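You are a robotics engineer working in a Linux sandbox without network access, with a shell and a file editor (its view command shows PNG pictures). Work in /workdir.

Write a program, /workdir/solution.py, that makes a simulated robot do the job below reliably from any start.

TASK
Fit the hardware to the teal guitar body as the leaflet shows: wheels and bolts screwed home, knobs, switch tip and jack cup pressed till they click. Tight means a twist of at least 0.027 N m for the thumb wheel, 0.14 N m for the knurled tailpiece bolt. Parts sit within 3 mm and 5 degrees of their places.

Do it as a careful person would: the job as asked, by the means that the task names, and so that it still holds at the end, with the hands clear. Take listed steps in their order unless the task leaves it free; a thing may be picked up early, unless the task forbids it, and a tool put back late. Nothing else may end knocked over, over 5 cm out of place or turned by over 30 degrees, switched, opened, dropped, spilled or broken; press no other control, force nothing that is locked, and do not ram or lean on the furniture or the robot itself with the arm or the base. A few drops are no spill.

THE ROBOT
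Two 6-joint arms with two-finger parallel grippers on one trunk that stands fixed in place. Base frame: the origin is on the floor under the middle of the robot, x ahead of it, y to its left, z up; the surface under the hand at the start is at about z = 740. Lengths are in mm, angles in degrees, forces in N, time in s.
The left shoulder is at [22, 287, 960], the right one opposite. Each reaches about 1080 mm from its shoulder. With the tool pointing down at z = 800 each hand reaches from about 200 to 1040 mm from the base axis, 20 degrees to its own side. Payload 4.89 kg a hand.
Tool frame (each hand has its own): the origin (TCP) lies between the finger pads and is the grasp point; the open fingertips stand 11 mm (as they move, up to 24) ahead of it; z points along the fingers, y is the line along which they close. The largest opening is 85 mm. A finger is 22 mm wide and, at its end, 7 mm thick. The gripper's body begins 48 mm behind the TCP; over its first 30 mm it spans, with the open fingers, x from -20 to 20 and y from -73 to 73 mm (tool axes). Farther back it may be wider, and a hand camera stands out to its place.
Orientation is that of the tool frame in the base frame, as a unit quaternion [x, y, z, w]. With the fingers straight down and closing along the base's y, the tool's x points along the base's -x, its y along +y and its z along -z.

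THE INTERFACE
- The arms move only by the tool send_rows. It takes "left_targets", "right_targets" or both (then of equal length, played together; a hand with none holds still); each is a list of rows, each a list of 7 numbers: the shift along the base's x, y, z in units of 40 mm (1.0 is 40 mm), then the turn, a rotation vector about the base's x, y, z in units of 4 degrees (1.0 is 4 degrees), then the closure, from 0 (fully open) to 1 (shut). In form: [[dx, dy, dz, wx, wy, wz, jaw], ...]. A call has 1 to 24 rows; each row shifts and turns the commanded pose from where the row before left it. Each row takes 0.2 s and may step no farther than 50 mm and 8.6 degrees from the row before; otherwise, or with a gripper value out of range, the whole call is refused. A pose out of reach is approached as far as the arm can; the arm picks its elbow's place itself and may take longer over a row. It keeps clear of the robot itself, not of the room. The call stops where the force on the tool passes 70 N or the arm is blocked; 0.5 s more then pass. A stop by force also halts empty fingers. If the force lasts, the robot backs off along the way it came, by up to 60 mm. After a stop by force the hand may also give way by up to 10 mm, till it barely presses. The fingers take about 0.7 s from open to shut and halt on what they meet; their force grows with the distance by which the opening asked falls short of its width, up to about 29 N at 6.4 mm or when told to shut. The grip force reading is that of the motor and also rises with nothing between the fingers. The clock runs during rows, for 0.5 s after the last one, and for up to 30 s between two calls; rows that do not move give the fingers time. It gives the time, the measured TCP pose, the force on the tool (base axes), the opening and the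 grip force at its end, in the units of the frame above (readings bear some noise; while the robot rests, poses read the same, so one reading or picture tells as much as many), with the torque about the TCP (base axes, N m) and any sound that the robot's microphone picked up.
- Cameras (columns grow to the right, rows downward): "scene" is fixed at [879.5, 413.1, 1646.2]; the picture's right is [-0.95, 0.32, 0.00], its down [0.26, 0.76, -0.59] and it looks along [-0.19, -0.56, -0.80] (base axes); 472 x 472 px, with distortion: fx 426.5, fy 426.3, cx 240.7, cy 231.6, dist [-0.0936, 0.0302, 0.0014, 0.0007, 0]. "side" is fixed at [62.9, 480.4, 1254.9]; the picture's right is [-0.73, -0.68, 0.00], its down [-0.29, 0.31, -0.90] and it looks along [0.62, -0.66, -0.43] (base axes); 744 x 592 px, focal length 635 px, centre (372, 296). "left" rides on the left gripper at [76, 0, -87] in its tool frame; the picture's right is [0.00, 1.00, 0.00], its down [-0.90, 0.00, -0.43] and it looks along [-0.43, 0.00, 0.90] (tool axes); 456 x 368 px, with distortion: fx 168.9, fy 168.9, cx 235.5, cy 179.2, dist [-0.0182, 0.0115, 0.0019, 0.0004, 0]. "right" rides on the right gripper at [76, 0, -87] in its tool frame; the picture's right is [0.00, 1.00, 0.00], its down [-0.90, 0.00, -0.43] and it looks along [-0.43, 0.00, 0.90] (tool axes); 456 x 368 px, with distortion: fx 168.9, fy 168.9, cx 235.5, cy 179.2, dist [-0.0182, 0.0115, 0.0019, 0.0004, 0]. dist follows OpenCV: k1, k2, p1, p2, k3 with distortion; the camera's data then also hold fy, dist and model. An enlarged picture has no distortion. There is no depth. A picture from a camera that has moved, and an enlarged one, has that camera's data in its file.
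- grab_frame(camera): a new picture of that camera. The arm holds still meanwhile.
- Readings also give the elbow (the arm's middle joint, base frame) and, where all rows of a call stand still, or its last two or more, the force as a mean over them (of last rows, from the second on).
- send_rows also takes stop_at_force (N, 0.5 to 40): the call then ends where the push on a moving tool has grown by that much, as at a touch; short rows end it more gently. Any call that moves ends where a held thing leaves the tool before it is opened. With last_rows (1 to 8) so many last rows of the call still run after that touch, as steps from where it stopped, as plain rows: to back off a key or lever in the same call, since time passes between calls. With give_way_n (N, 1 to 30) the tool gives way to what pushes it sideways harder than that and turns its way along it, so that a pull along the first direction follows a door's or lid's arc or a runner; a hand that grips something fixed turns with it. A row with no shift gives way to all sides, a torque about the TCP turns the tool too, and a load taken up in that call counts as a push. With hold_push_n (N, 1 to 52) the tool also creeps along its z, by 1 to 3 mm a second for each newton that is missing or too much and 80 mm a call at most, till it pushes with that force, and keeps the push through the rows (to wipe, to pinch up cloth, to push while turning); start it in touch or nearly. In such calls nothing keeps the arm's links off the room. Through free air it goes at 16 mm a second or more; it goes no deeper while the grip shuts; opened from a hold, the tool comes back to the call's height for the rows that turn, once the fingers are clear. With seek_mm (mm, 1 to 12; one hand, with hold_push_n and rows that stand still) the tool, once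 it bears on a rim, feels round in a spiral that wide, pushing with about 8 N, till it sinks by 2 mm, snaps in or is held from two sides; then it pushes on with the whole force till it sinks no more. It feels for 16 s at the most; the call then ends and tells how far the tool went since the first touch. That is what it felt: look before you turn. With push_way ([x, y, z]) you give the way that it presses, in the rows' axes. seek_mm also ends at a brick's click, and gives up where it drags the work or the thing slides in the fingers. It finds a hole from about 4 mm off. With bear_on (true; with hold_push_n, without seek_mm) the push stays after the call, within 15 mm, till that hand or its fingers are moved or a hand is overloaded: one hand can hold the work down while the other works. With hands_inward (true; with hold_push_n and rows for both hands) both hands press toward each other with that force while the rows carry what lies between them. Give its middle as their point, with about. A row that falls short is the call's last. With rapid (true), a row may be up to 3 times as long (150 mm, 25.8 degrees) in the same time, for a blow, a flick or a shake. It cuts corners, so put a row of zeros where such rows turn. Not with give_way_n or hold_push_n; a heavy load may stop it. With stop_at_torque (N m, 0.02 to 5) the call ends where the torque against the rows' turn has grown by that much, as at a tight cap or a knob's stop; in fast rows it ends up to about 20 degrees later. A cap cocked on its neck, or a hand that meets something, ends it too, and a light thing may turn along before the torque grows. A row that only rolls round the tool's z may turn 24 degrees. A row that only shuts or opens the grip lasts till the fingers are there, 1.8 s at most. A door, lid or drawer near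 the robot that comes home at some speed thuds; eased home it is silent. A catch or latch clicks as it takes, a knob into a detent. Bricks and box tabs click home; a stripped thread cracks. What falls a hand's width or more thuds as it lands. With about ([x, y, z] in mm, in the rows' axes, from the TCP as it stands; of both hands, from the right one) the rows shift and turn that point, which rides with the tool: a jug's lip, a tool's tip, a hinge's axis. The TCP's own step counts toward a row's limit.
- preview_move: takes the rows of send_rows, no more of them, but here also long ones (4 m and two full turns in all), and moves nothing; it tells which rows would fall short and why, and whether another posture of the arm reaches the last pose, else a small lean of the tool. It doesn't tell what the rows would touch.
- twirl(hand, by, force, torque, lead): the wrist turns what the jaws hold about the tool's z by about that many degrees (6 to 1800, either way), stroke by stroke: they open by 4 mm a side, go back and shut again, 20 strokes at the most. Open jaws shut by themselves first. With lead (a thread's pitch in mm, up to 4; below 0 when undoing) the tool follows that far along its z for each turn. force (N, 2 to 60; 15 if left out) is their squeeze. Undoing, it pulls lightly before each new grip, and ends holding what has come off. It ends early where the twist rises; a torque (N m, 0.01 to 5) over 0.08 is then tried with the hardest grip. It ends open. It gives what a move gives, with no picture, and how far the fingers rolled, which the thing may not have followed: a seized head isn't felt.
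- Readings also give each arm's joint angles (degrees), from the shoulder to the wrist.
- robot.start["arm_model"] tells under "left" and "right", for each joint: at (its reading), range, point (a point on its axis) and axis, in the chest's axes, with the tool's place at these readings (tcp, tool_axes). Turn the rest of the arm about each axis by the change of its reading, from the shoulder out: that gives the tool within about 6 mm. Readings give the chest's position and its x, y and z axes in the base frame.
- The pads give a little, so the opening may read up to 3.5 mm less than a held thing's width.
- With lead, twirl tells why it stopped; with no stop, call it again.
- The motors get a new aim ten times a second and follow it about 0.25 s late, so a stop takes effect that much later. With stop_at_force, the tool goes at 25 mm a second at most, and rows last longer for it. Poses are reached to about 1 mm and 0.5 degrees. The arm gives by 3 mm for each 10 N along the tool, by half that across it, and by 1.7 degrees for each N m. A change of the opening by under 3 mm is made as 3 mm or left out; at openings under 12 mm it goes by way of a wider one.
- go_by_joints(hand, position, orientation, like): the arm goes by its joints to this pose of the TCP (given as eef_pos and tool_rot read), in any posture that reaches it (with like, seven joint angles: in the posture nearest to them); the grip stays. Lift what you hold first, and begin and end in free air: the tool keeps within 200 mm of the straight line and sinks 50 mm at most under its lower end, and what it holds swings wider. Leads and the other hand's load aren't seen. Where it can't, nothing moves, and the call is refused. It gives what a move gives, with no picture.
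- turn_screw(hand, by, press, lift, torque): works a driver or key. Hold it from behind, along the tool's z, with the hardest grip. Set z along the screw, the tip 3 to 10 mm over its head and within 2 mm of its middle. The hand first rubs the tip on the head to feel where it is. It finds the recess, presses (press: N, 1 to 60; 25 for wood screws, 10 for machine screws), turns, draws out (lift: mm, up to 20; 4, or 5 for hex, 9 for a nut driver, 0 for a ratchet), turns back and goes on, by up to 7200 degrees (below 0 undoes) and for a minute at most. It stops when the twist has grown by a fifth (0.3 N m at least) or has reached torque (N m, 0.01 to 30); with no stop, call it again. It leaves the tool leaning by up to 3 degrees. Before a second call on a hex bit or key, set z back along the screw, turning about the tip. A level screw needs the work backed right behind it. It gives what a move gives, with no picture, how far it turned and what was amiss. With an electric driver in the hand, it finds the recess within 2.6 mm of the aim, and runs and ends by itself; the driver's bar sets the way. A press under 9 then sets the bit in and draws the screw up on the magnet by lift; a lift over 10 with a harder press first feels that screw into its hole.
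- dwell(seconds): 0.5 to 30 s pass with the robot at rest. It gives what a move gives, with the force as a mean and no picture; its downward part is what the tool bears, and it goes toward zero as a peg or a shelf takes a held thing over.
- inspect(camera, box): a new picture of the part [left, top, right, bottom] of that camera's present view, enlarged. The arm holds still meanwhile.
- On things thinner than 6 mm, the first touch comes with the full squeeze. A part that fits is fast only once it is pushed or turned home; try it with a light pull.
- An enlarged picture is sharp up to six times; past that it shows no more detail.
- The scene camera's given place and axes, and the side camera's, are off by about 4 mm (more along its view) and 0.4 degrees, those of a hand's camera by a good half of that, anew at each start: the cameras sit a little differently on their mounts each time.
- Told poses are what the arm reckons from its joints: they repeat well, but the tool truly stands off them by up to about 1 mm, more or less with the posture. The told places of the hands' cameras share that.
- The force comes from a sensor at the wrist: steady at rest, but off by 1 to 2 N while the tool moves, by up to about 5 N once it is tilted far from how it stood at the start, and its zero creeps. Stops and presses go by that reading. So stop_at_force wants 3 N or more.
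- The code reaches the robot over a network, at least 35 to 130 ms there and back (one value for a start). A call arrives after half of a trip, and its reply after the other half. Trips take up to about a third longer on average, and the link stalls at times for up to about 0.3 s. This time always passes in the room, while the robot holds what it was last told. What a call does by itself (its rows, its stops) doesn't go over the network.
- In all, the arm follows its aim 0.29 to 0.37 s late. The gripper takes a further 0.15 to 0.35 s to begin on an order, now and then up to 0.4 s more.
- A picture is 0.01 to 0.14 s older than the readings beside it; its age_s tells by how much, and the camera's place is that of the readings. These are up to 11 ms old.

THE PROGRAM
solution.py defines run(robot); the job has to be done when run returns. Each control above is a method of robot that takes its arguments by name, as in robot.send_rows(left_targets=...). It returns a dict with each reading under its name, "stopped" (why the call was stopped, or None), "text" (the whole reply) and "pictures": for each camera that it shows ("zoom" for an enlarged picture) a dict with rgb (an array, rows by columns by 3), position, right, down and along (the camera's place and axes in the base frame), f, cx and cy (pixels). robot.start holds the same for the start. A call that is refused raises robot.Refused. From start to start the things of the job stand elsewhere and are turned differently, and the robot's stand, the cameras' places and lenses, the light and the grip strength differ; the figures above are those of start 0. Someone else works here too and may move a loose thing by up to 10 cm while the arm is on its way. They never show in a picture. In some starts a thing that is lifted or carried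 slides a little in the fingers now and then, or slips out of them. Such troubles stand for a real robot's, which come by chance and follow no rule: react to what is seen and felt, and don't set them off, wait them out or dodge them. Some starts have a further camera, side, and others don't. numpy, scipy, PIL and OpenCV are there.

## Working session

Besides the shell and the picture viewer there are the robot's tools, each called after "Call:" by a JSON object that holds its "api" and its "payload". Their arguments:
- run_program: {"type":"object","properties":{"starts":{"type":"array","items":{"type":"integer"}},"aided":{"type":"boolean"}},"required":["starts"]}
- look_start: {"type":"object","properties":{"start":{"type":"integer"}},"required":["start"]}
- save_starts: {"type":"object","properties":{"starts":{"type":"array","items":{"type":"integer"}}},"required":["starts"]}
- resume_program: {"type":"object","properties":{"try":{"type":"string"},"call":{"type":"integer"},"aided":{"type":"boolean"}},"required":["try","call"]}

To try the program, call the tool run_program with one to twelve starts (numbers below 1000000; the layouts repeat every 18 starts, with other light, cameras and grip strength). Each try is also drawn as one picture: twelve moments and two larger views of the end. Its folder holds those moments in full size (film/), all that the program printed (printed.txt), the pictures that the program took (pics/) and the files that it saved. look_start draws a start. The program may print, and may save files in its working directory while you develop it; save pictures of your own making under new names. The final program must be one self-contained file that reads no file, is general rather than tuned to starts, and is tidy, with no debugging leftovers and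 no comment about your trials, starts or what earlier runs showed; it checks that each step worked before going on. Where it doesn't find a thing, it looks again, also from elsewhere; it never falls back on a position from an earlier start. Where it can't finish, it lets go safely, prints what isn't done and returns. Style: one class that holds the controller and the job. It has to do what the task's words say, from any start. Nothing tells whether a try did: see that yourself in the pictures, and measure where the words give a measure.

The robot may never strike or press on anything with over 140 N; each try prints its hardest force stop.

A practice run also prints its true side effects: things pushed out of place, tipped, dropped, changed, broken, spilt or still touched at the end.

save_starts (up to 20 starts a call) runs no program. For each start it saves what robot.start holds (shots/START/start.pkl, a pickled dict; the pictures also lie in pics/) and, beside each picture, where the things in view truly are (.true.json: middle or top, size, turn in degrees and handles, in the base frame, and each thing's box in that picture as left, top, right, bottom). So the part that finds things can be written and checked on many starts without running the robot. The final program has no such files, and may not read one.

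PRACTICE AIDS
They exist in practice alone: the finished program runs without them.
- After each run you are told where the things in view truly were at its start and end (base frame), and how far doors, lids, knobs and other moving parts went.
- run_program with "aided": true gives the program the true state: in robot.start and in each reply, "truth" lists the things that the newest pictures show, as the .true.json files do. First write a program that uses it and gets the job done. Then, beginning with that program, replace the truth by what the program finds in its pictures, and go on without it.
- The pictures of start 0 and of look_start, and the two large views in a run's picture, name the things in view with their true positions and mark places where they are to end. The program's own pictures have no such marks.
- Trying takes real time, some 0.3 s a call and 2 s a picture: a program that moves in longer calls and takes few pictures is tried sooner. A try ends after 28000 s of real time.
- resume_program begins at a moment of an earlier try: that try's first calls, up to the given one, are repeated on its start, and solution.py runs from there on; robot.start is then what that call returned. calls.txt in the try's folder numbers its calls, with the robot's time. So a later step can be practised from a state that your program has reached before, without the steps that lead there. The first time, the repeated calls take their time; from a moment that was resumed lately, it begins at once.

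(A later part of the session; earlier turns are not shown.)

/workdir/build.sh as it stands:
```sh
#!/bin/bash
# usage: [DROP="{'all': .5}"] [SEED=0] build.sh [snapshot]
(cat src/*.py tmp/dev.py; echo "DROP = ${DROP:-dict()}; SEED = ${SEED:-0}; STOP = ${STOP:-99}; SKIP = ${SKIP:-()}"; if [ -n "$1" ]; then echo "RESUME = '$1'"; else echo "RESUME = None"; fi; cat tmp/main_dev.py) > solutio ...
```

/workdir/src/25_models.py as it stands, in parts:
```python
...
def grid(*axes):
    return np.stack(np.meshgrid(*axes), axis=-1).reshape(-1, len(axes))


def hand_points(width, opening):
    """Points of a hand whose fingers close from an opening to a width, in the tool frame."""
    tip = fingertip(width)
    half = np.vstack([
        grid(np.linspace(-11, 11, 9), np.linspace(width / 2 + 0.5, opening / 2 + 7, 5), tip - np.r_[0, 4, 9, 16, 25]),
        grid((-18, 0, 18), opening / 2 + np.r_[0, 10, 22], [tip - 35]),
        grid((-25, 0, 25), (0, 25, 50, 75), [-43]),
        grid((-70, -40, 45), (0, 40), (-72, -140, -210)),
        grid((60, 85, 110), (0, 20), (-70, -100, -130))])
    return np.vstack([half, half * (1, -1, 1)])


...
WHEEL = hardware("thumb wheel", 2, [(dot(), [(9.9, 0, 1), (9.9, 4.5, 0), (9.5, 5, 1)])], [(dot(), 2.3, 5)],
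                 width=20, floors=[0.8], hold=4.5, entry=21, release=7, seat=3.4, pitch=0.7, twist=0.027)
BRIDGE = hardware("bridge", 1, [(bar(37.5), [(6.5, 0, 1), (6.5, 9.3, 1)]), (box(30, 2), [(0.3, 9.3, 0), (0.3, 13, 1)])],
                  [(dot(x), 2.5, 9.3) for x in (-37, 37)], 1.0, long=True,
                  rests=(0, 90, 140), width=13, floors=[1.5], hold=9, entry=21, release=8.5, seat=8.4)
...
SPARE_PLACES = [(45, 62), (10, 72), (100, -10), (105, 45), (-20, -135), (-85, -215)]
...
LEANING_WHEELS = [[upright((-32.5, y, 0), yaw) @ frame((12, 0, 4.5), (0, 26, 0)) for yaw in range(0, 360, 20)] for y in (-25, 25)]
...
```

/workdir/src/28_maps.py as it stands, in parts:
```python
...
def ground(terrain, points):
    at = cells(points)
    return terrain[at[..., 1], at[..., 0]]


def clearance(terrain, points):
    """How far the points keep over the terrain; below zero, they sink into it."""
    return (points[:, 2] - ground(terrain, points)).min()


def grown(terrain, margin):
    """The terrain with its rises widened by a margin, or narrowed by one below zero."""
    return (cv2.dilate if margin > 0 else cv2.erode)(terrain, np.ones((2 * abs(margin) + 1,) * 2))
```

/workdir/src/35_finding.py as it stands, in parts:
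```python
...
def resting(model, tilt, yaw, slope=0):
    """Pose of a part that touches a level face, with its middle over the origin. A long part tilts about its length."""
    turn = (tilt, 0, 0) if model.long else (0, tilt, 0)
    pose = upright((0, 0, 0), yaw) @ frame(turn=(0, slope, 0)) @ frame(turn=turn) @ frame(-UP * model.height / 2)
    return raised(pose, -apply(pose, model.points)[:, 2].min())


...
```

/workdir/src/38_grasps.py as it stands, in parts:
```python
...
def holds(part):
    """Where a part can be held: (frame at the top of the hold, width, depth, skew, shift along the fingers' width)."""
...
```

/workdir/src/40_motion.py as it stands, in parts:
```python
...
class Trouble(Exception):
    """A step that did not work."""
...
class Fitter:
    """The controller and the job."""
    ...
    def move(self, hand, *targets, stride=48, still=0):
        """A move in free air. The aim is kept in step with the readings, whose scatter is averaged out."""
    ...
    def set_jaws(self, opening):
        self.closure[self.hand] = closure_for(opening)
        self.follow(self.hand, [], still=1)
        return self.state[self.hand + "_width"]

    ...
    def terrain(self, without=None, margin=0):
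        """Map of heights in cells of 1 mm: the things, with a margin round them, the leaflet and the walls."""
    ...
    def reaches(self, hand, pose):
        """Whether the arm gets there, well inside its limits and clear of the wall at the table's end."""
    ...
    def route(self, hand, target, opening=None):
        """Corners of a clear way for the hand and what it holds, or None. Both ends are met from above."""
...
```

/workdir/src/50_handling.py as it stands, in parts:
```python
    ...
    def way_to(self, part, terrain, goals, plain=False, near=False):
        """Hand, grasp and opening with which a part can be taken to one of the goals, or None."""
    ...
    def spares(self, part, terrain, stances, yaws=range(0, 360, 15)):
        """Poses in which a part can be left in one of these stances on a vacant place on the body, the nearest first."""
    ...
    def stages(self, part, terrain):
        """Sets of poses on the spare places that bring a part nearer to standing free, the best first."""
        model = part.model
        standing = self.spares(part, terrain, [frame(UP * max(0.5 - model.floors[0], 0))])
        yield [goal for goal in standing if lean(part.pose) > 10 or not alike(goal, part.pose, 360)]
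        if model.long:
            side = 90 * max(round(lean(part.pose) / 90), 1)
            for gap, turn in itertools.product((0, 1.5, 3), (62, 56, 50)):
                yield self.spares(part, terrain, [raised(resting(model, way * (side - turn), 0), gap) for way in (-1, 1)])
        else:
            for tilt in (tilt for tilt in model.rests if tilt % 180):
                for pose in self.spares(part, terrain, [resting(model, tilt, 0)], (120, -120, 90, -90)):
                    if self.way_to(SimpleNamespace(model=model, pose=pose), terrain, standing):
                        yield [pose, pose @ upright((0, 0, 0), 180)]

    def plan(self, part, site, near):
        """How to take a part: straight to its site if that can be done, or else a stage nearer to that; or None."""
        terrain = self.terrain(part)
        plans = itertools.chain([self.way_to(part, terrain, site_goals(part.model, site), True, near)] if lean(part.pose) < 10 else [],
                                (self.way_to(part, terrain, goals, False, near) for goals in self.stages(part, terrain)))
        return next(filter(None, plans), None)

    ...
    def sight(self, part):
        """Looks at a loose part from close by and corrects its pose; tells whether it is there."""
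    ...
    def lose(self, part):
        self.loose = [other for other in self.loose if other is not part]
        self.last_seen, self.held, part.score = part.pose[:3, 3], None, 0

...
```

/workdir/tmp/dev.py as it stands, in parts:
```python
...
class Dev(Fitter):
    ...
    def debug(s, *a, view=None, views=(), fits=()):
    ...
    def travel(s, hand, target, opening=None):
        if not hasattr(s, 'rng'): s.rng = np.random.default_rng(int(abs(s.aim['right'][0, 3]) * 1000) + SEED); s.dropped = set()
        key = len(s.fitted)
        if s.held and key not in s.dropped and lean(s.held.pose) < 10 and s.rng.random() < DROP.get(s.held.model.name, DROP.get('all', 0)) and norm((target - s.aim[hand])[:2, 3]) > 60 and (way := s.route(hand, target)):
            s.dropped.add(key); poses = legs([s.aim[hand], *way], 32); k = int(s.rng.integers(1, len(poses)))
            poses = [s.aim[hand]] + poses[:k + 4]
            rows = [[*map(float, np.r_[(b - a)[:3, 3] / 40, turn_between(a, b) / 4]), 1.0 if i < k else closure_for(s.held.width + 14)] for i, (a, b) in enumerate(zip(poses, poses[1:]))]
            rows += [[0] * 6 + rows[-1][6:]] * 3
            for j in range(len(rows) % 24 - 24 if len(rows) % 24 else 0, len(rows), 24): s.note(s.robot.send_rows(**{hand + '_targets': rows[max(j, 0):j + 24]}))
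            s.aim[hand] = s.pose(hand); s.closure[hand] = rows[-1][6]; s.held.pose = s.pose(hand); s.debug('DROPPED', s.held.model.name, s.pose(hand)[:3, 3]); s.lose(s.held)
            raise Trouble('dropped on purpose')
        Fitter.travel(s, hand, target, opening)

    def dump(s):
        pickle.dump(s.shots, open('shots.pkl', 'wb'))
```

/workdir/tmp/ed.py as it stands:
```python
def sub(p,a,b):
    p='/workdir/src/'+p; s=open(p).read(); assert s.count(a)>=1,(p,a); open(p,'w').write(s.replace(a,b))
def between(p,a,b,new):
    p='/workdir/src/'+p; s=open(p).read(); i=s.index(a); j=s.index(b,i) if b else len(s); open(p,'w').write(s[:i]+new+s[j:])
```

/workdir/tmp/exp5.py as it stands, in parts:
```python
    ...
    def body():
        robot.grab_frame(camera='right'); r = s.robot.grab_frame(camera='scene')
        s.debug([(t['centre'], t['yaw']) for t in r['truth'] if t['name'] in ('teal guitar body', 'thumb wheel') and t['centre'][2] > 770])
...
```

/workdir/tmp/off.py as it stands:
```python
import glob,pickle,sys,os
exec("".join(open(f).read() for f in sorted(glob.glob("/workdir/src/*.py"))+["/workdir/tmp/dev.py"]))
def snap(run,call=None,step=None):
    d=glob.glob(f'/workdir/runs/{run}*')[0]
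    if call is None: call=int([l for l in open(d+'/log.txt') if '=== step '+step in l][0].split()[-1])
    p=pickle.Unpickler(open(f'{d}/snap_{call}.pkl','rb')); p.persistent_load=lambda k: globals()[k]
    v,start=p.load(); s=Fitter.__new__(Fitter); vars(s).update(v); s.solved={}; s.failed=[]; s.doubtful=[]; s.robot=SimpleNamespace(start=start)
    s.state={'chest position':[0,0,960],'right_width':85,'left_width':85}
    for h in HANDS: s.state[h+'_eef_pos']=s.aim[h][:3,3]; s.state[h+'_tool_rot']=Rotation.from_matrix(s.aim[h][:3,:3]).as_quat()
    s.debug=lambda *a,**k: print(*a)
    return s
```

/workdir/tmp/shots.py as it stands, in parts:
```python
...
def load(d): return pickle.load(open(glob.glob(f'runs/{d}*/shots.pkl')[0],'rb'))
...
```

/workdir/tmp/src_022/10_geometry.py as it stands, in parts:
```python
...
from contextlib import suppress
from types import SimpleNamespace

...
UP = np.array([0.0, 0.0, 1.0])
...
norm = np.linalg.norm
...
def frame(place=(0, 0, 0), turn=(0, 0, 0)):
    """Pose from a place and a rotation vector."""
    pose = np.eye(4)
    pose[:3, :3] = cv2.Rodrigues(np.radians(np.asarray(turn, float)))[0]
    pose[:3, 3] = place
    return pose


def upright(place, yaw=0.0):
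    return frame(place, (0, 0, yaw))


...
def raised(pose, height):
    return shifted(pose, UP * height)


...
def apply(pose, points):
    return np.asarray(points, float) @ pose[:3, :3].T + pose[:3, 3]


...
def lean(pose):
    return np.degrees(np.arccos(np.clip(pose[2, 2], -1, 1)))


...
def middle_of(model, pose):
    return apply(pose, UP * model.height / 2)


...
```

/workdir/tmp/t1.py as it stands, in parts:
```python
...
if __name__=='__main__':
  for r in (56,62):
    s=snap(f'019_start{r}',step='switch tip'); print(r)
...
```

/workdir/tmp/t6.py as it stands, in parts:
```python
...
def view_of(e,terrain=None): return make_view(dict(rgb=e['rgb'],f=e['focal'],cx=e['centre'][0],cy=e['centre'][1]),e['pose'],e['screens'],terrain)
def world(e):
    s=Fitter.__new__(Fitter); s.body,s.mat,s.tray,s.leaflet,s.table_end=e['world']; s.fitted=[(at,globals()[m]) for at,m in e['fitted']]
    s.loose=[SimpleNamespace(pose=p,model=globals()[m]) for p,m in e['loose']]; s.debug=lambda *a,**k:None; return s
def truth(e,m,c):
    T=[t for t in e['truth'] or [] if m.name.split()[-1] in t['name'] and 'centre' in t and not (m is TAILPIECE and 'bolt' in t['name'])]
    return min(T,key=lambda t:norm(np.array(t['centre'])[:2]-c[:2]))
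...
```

View /workdir/tmp/a.png

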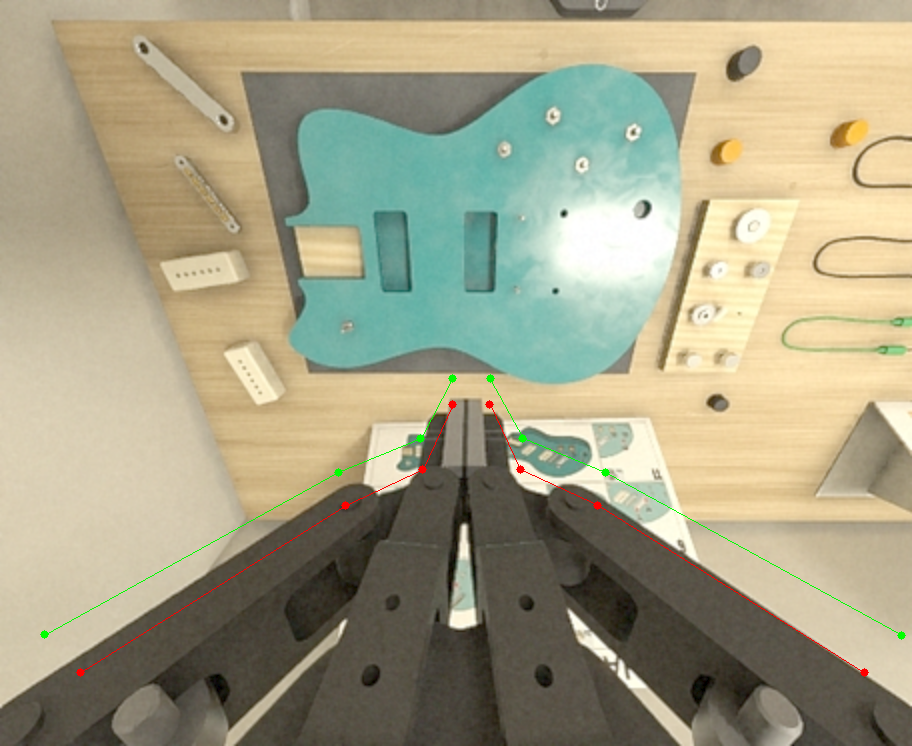

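```bash
cd /workdir && python - <<'E'
exec(open('tmp/ed.py').read())
p='25_models.py'
sub(p,'''        grid((-18, 0, 18), opening / 2 + np.r_[0, 10, 22], [tip - 35]),
        grid((-25, 0, 25), (0, 25, 50, 75), [-43]),
''','''        grid((-18, 0, 18), opening / 2 + np.r_[0, 8, 16], [tip - 33]),
        grid((-14, 0, 14), opening / 2 + np.r_[24, 34], [tip - 45]),
        grid((-25, 0, 25), (0, 25, 50), [-46]),
        grid((-14, 0, 14), (62, 71), [-59]),
''')
p='50_handling.py'
sub(p,"for gap, turn in itertools.product((0, 1.5, 3), (62, 56, 50)):","for gap, turn in itertools.product((0, 2, 4, 6), (62,) if side > 90 else (62, 55)):")
s=open('tmp/dev.py').read()
s=s.replace("            s.dropped.add(key); poses =","""            s.dropped.add(key)
            if s.rng.random() < TUMBLE: s.tumble(hand)
            poses =""")
s=s.replace("    def dump(s):",'''    def tumble(s, hand):
        part, ter = s.held, s.terrain(s.held, 3)
        for _ in range(200):
            at = apply(s.body, (s.rng.uniform(-150, 200), s.rng.uniform(-380, 200), 30))
            T = upright(at, s.rng.uniform(-80, 80)) @ frame(turn=(0, 0 if part.model.long else s.rng.uniform(-30, 70), 0)) @ frame(turn=(s.rng.choice([-1, 1]) * s.rng.uniform(50, 75), 0, 0)) @ frame(turn=(0, 180, 0))
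            T = raised(T, 4 - clearance(ter, np.vstack([apply(T, hand_points(part.width, part.width + 30)), apply(T @ part.in_hand, part.model.points)])))
            if T[2, 3] - ground(ter, T[:3, 3]) < 65 and T[2, 3] < 860 and s.reaches(hand, T) and s.route(hand, T):
                Fitter.travel(s, hand, T); s.set_jaws(part.width + 25); s.move(hand, T @ frame(-UP * 40)); part.pose = T; s.debug('DROPPED tumbling', part.model.name, T[:3, 3]); s.lose(part)
                raise Trouble('dropped on purpose')

    def dump(s):''')
open('tmp/dev.py','w').write(s)
s=open('build.sh').read().replace('STOP = ${STOP:-99};','STOP = ${STOP:-99}; TUMBLE = ${TUMBLE:-0};'); open('build.sh','w').write(s)
E
sed -i "s/for r in (56,62):/for r in ():/" tmp/t1.py; timeout 550 python tmp/t1.py
```

```text
022_start87 90
   pickup [ 697. -717.  757.] 90 -> right [-52. -20.   0.] 42 False [45. 54.  9.] 35 gap 0.0 [-17. -11.  57.] 1.3 s
   pickup [ 605. -211.  799.] 0 -> right [ 0. -0. -0.] 49 True [  0. -88. -12.] 0 gap -11.5 [ 0. -0. -0.] 0.2 s
022_start87 180
   pickup [ 697. -717.  754.] 180 -> right [-52. -10.   0.] 49 False [45. 74. 31.] 118 gap 4.0 [  9.  -5. -62.] 1.7 s
   pickup [ 605. -211.  802.] 90 -> right [ 0. -0.  0.] 42 False [45. 54.  9.] 35 gap 0.0 [ 0.  0. 55.] 5.2 s
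   pickup [ 605. -211.  799.] 0 -> right [ 0. -0. -0.] 49 True [  0. -88. -12.] 0 gap -11.5 [ 0. -0. -0.] 0.2 s
022_start87 90
   bridge [ 477. -683.  746.] 90 -> right [-37.   0.   0.] 27 False [10. 68. 10.] 35 gap 6.0 [ 0.  0. 55.] 31.4 s
   bridge [ 570. -201.  792.] 0 -> right [ 0. -0. -0.] 27 True [ -0. -46.   8.] 0 gap 8.5 [ 0. -0. -0.] 0.2 s
022_start87 140
   bridge [ 474.92 -686.23  751.34] 140 NONE 0.8
022_start87 90
   tailpiece [ 394. -697.  749.] 90 -> right [-76.   0.   0.] 27 False [46. 58.  7.] 35 gap 2.0 [15.  0. 55.] 9.6 s
   tailpiece [ 605. -211.  792.] 0 -> right [15. -0. -0.] 32 True [0. 0. 0.] 0 gap 0.0 [ 0. -0. -0.] 0.1 s
022_start86 90
   pickup [ 803. -441.  757.] 90 -> right [-17. -30.  -0.] 49 False [45. 70.  9.] 35 gap 0.0 [ 25. -17. -59.] 2.5 s
   pickup [805. -11. 799.] 0 -> right [-0. -0.  0.] 49 True [  0. -88. -12.] 0 gap -11.5 [-0. -0.  0.] 0.2 s
022_start86 180
   pickup [ 803.14 -441.32  767.85] 180 NONE 1.8
022_start86 90
   bridge [ 926. -469.  746.] 90 -> right [76. 20. -0.] 33 False [97. -7. 10.] 35 gap 6.0 [ 28.  11. -57.] 7.5 s
   bridge [859. -83. 792.] 0 -> right [45.  0. -0.] 27 True [  0. -46.   8.] 0 gap 8.5 [-0.  0.  0.] 0.2 s
022_start86 140
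   bridge [ 921.95 -467.25  751.28] 140 NONE 1.1
022_start86 90
   tailpiece [ 669. -492.  749.] 90 -> right [39. 35. -0.] 27 False [103. -12.   9.] 35 gap 4.0 [-150.   19.  -60.] 8.1 s
   tailpiece [859. -83. 792.] 0 -> right [60.  0.  0.] 32 True [0. 0. 0.] 0 gap 0.0 [-0. -0.  0.] 0.2 s
```

```bash
cd /workdir && cat > tmp/t8.py <<'E'
exec(open('/workdir/tmp/t6.py').read().split("if __name__")[0])
for d in sorted(glob.glob('runs/019*')+glob.glob('runs/022*')):
    S=pickle.load(open(d+'/shots.pkl','rb'))
    for i,e in enumerate(S):
        if e['name'].startswith('sight thumb') and 'world' in e:
            p=e['fits'][0][1]
            if p[2,3]>762 or p[2,3]<750: continue
            s=world(e); part=min(s.loose,key=lambda q:norm((q.pose-p)[:3,3])); v=view_of(e,s.terrain(part)); s.hand='right'; s.look=lambda *a:v
            s.debug=lambda *a,**k:print('   ',a[2:5])
            t=truth(e,WHEEL,p[:3,3]); print(d,i,lean(part.pose),t['centre'],t['tilt'])
            if lean(part.pose)<1:
                part.pose=max((s.tray@q for g in LEANING_WHEELS for q in g),key=lambda q:-norm((q-p)[:2,3]))
            s.sight(part); print('   ',middle_of(WHEEL,part.pose))
E
python tmp/t8.py; OMP_NUM_THREADS=1 OPENBLAS_NUM_THREADS=1 timeout 500 python tmp/t6.py 022_start7 022_start86 2>&1 | head -16
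```

```text
runs/022_start72 35 21.16024442146385 [743.0, 132.0, 758.0] 0
    (array([ 0.99,  1.81, -4.23]), np.float64(0.0), np.float64(0.7639983609544604))
    [742.44 132.31 758.69]
runs/022_start85 23 26.924158760876065 [685.0, 131.0, 763.0] 28
    (array([ 0.05, -0.05,  0.04]), np.float64(28.09698970847142), np.float64(0.7595879201481215))
    [685.59 130.86 762.29]
runs/022_start88 29 0.0 [692.0, 131.0, 758.0] 0
    (array([ 2.31,  3.33, -4.34]), np.float64(0.0), np.float64(0.8099819120874503))
    [691.79 131.04 758.66]
runs/022_start89 44 0.0 [643.0, 132.0, 758.0] 0
    (array([ 4.76,  3.91, -4.  ]), np.float64(0.0), np.float64(0.8009870318756922))
    [643.35 131.3  759.  ]
start72 21 pickup sus 1.94 err [ 0.  -0.9  0.4] lean 12/12 sc 0.96 6s
start75 21 pickup sus 1.95 err [ 0.6  0.2 -0.1] lean 12/12 sc 0.97 6s
start75 33 pickup sus 1.69 err [ 0.6 -0.4  0.7] lean 0/0 sc 0.98 4s
start86 25 pickup sus 1.85 err [0.6 1.  0.1] lean 0/0 sc 0.94 6s
start86 31 pickup sus 1.88 err [0.2 1.5 0.3] lean 0/0 sc 0.92 6s
start86 53 bridge sus 1.87 err [-0.3  1.2  0.6] lean 0/0 sc 0.66 7s
start86 58 bridge sus 1.88 err [-0.4  1.1  0.8] lean 0/0 sc 0.65 7s
start86 63 bridge sus 1.89 err [-0.1  1.2  0.1] lean 0/0 sc 0.67 7s
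start86 68 bridge sus 1.88 err [-0.3  1.2  0.4] lean 0/0 sc 0.66 7s
start86 76 tailpiece sus 1.84 err [-0.2  1.1  0.3] lean 0/0 sc 0.61 5s
start86 81 tailpiece sus 1.61 err [-0.1  1.1  0.6] lean 0/0 sc 0.59 5s
start86 86 tailpiece sus 1.59 err [0.3 1.1 0.3] lean 0/0 sc 0.60 5s
start86 91 tailpiece sus 1.85 err [0.1 1.  0.1] lean 0/0 sc 0.59 5s
start86 111 tailpiece bolt sus 1.52 err [0.2 0.9 0.7] lean 1/0 sc 0.70 7s
start86 113 tailpiece sus 1.18 err [-253.8 -355.9  -38.4] lean 97/0 sc 0.53 5s
start86 115 tailpiece sus 1.04 err [-251.8   29.9  -44.5] lean 0/0 sc 0.00 5s
```

```bash
cd /workdir && python - <<'E'
exec(open('tmp/ed.py').read())
p='38_grasps.py'
between(p,'        roll = max(range','    yaws = heading','''        level = np.degrees(np.arctan2(-part.pose[2, 1], part.pose[2, 2]))
        roll = 90 * round(level / 90)
        width, tall = (model.height, model.width) if roll % 180 else (model.width, model.height)
        top = tall - model.height + model.hold
        variants = [(skew, 0, 0) for skew in range(-45, 46, 15)] + [(0, shift, 0) for shift in (-28, -14, 14, 28)]
        variants += [(0, shift, (level - roll) * share) for shift in (0, -20, 20) for share in (0.5, 1) if abs(level - roll) > 10]
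        return [(part.pose @ frame(UP * model.height / 2, (roll + twist, 0, 0)) @ upright((shift, 0, top - tall / 2), flip + skew),
                 width, top - floor, abs(skew + twist), abs(shift))
                for flip in (0, 180) for skew, shift, twist in variants for floor in ([0.68 * top] if roll else model.floors)]
''')
p='50_handling.py'
between(p,'    def spares(','    def plan(','''    def spares(self, part, terrain, stances, yaws=range(0, 360, 15)):
        """Poses in which a part can be left in one of these stances on a vacant place on the body, the nearest first."""
        places = sorted((self.body @ frame((*at, 0)) for at in SPARE_PLACES), key=lambda place: norm((place - part.pose)[:2, 3]))
        poses = [place @ upright((0, 0, 0), yaw) @ stance for place in places for yaw in yaws for stance in stances
                 if part is self.held or norm((place - part.pose)[:2, 3]) > 25 or abs(lean(stance) - lean(part.pose)) > 10]
        maps = [grown(terrain, side * (12 if part.model.long else 3)) for side in (-1, 1)]
        return [pose for pose in poses
                if all(abs(ground(heights, apply(pose, part.model.points[::5])) - self.body[2, 3]).max() < 1 for heights in maps)]

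    def stages(self, part, terrain):
        """Sets of poses on the spare places that bring a part nearer to standing free, the best first."""
        model, side = part.model, 90 * round(lean(part.pose) / 90)
        yield (standing := self.spares(part, terrain, [frame(UP * max(0.5 - model.floors[0], 0))]))
        if model.long and side:
            for gap, turn in itertools.product((0, 2, 4, 6, 9), (62,) if side > 90 else (62, 55)):
                yield self.spares(part, terrain, [raised(resting(model, way * (side - turn), 0), gap) for way in (-1, 1)])
        for tilt in (tilt for tilt in model.rests if tilt % 180 and not model.long):
            for pose in self.spares(part, terrain, [resting(model, tilt, 0)], (120, -120, 90, -90)):
                if self.way_to(SimpleNamespace(model=model, pose=pose), terrain, standing):
                    yield [pose, pose @ upright((0, 0, 0), 180)]
        if side:
            yield self.spares(part, terrain, [resting(model, way * side, 0) for way in (-1, 1)])

''')
E
python - <<'E'
exec(open('/workdir/tmp/off.py').read())
for r in (10,40,100,140,-140,-60):
    P=upright((0,0,0),33)@frame(turn=(r,0,0)); print(r,sorted({round(lean(h[0])) for h in holds(SimpleNamespace(model=BRIDGE,pose=P))}))
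E
timeout 550 python tmp/t1.py | cut -c1-140
```

```text
10 [10]
40 [0, 20, 40]
100 [10]
140 [0, 20, 40]
-140 [0, 20, 40]
-60 [0, 15, 30]
022_start87 90
   pickup [ 697. -717.  757.] 90 -> right [-52. -20.   0.] 42 False [45. 54.  9.] 35 gap 0.0 [-17. -11.  57.] 1.3 s
   pickup [ 605. -211.  799.] 0 -> right [ 0. -0. -0.] 49 True [  0. -88. -12.] 0 gap -11.5 [ 0. -0. -0.] 0.2 s
022_start87 180
   pickup [ 697. -717.  754.] 180 -> right [-52. -10.  -0.] 49 False [45. 74. 31.] 118 gap 4.0 [  9.  -5. -62.] 1.7 s
   pickup [ 605. -211.  802.] 90 -> right [ 0. -0. -0.] 42 False [45. 54.  9.] 35 gap 0.0 [ 0.  0. 55.] 5.4 s
   pickup [ 605. -211.  799.] 0 -> right [ 0. -0. -0.] 49 True [  0. -88. -12.] 0 gap -11.5 [ 0. -0. -0.] 0.2 s
022_start87 90
   bridge [ 477. -683.  746.] 90 -> right [-37.   0.   0.] 27 False [10. 68. 10.] 35 gap 6.0 [ 0.  0. 55.] 30.8 s
   bridge [ 570. -201.  792.] 0 -> right [ 0. -0. -0.] 27 True [ -0. -46.   8.] 0 gap 8.5 [ 0. -0. -0.] 0.2 s
022_start87 140
   bridge [ 477. -683.  746.] 140 -> right [-37.   0.   0.] 49 False [10. 78. 19.] 118 gap 9.0 [  0.   0. -62.] 6.0 s
   bridge [ 570. -201.  792.] 90 -> right [ 0. -0. -0.] 27 False [10. 68. 10.] 35 gap 6.0 [ 0.  0. 55.] 81.7 s
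   bridge [ 570. -201.  792.] 0 -> right [ 0. -0. -0.] 27 True [ -0. -46.   8.] 0 gap 8.5 [ 0. -0. -0.] 0.2 s
022_start87 90
   tailpiece [ 394. -697.  749.] 90 -> right [-76.   0.   0.] 27 False [46. 58.  7.] 35 gap 2.0 [15.  0. 55.] 9.9 s
   tailpiece [ 605. -211.  792.] 0 -> right [15. -0. -0.] 32 True [0. 0. 0.] 0 gap 0.0 [ 0. -0. -0.] 0.1 s
022_start86 90
   pickup [ 803. -441.  757.] 90 -> right [-17. -30.   0.] 49 False [45. 70.  9.] 35 gap 0.0 [ 25. -17. -59.] 2.5 s
   pickup [805. -11. 799.] 0 -> right [-0. -0.  0.] 49 True [  0. -88. -12.] 0 gap -11.5 [-0. -0.  0.] 0.2 s
022_start86 180
   pickup [ 803. -441.  754.] 180 -> right [-17. -30.   0.] 56 False [45. 62. 28.] 180 gap 0.0 [ -0. -30.   0.] 3.3 s
   pickup [805. -11. 799.] 180 -> left [-0. -0.  0.] 49 False [45. 74. 31.] 118 gap 4.0 [ -0.   0. -62.] 16.2 s
   pickup [805. -11. 802.] 90 -> left [-0. -0.  0.] 42 False [45. 70.  9.] 35 gap 0.0 [ -0.   0. -55.] 5.0 s
   pickup [805. -11. 799.] 0 -> right [-0. -0.  0.] 49 True [  0. -88. -12.] 0 gap -11.5 [-0. -0.  0.] 0.3 s
022_start86 90
   bridge [ 926. -469.  746.] 90 -> right [76. 20.  0.] 33 False [97. -7. 10.] 35 gap 6.0 [ 28.  11. -57.] 7.3 s
   bridge [859. -83. 792.] 0 -> right [45.  0. -0.] 27 True [  0. -46.   8.] 0 gap 8.5 [-0.  0.  0.] 0.2 s
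022_start86 140
   bridge [ 921.95 -467.25  751.28] 140 NONE 4.0
022_start86 90
   tailpiece [ 669. -492.  749.] 90 -> right [39. 35.  0.] 27 False [103. -12.   9.] 35 gap 4.0 [-150.   19.  -60.] 7.5 s
   tailpiece [859. -83. 792.] 0 -> right [60.  0.  0.] 32 True [0. 0. 0.] 0 gap 0.0 [-0. -0.  0.] 0.1 s
```

```bash
cd /workdir && python - <<'E'
exec(open('tmp/ed.py').read())
sub('25_models.py',"def hand_points(","@lru_cache(maxsize=256)\ndef hand_points(")
sub('10_geometry.py',"from types import","from functools import lru_cache\nfrom types import")
E
python -m pyflakes src/*.py >/dev/null 2>&1; DROP="{'all': .55, 'thumb wheel': .4}" TUMBLE=.5 STOP=6 ./build.sh && (python -m pyflakes solution.py 2>&1 | head); grep -n "mistaken\|STEEPEST\|standing_goals\|lying_goals\|nearest_rest\|NECK_POCKET" solution.py
```

```text
python3.13: No module named pyflakes
```

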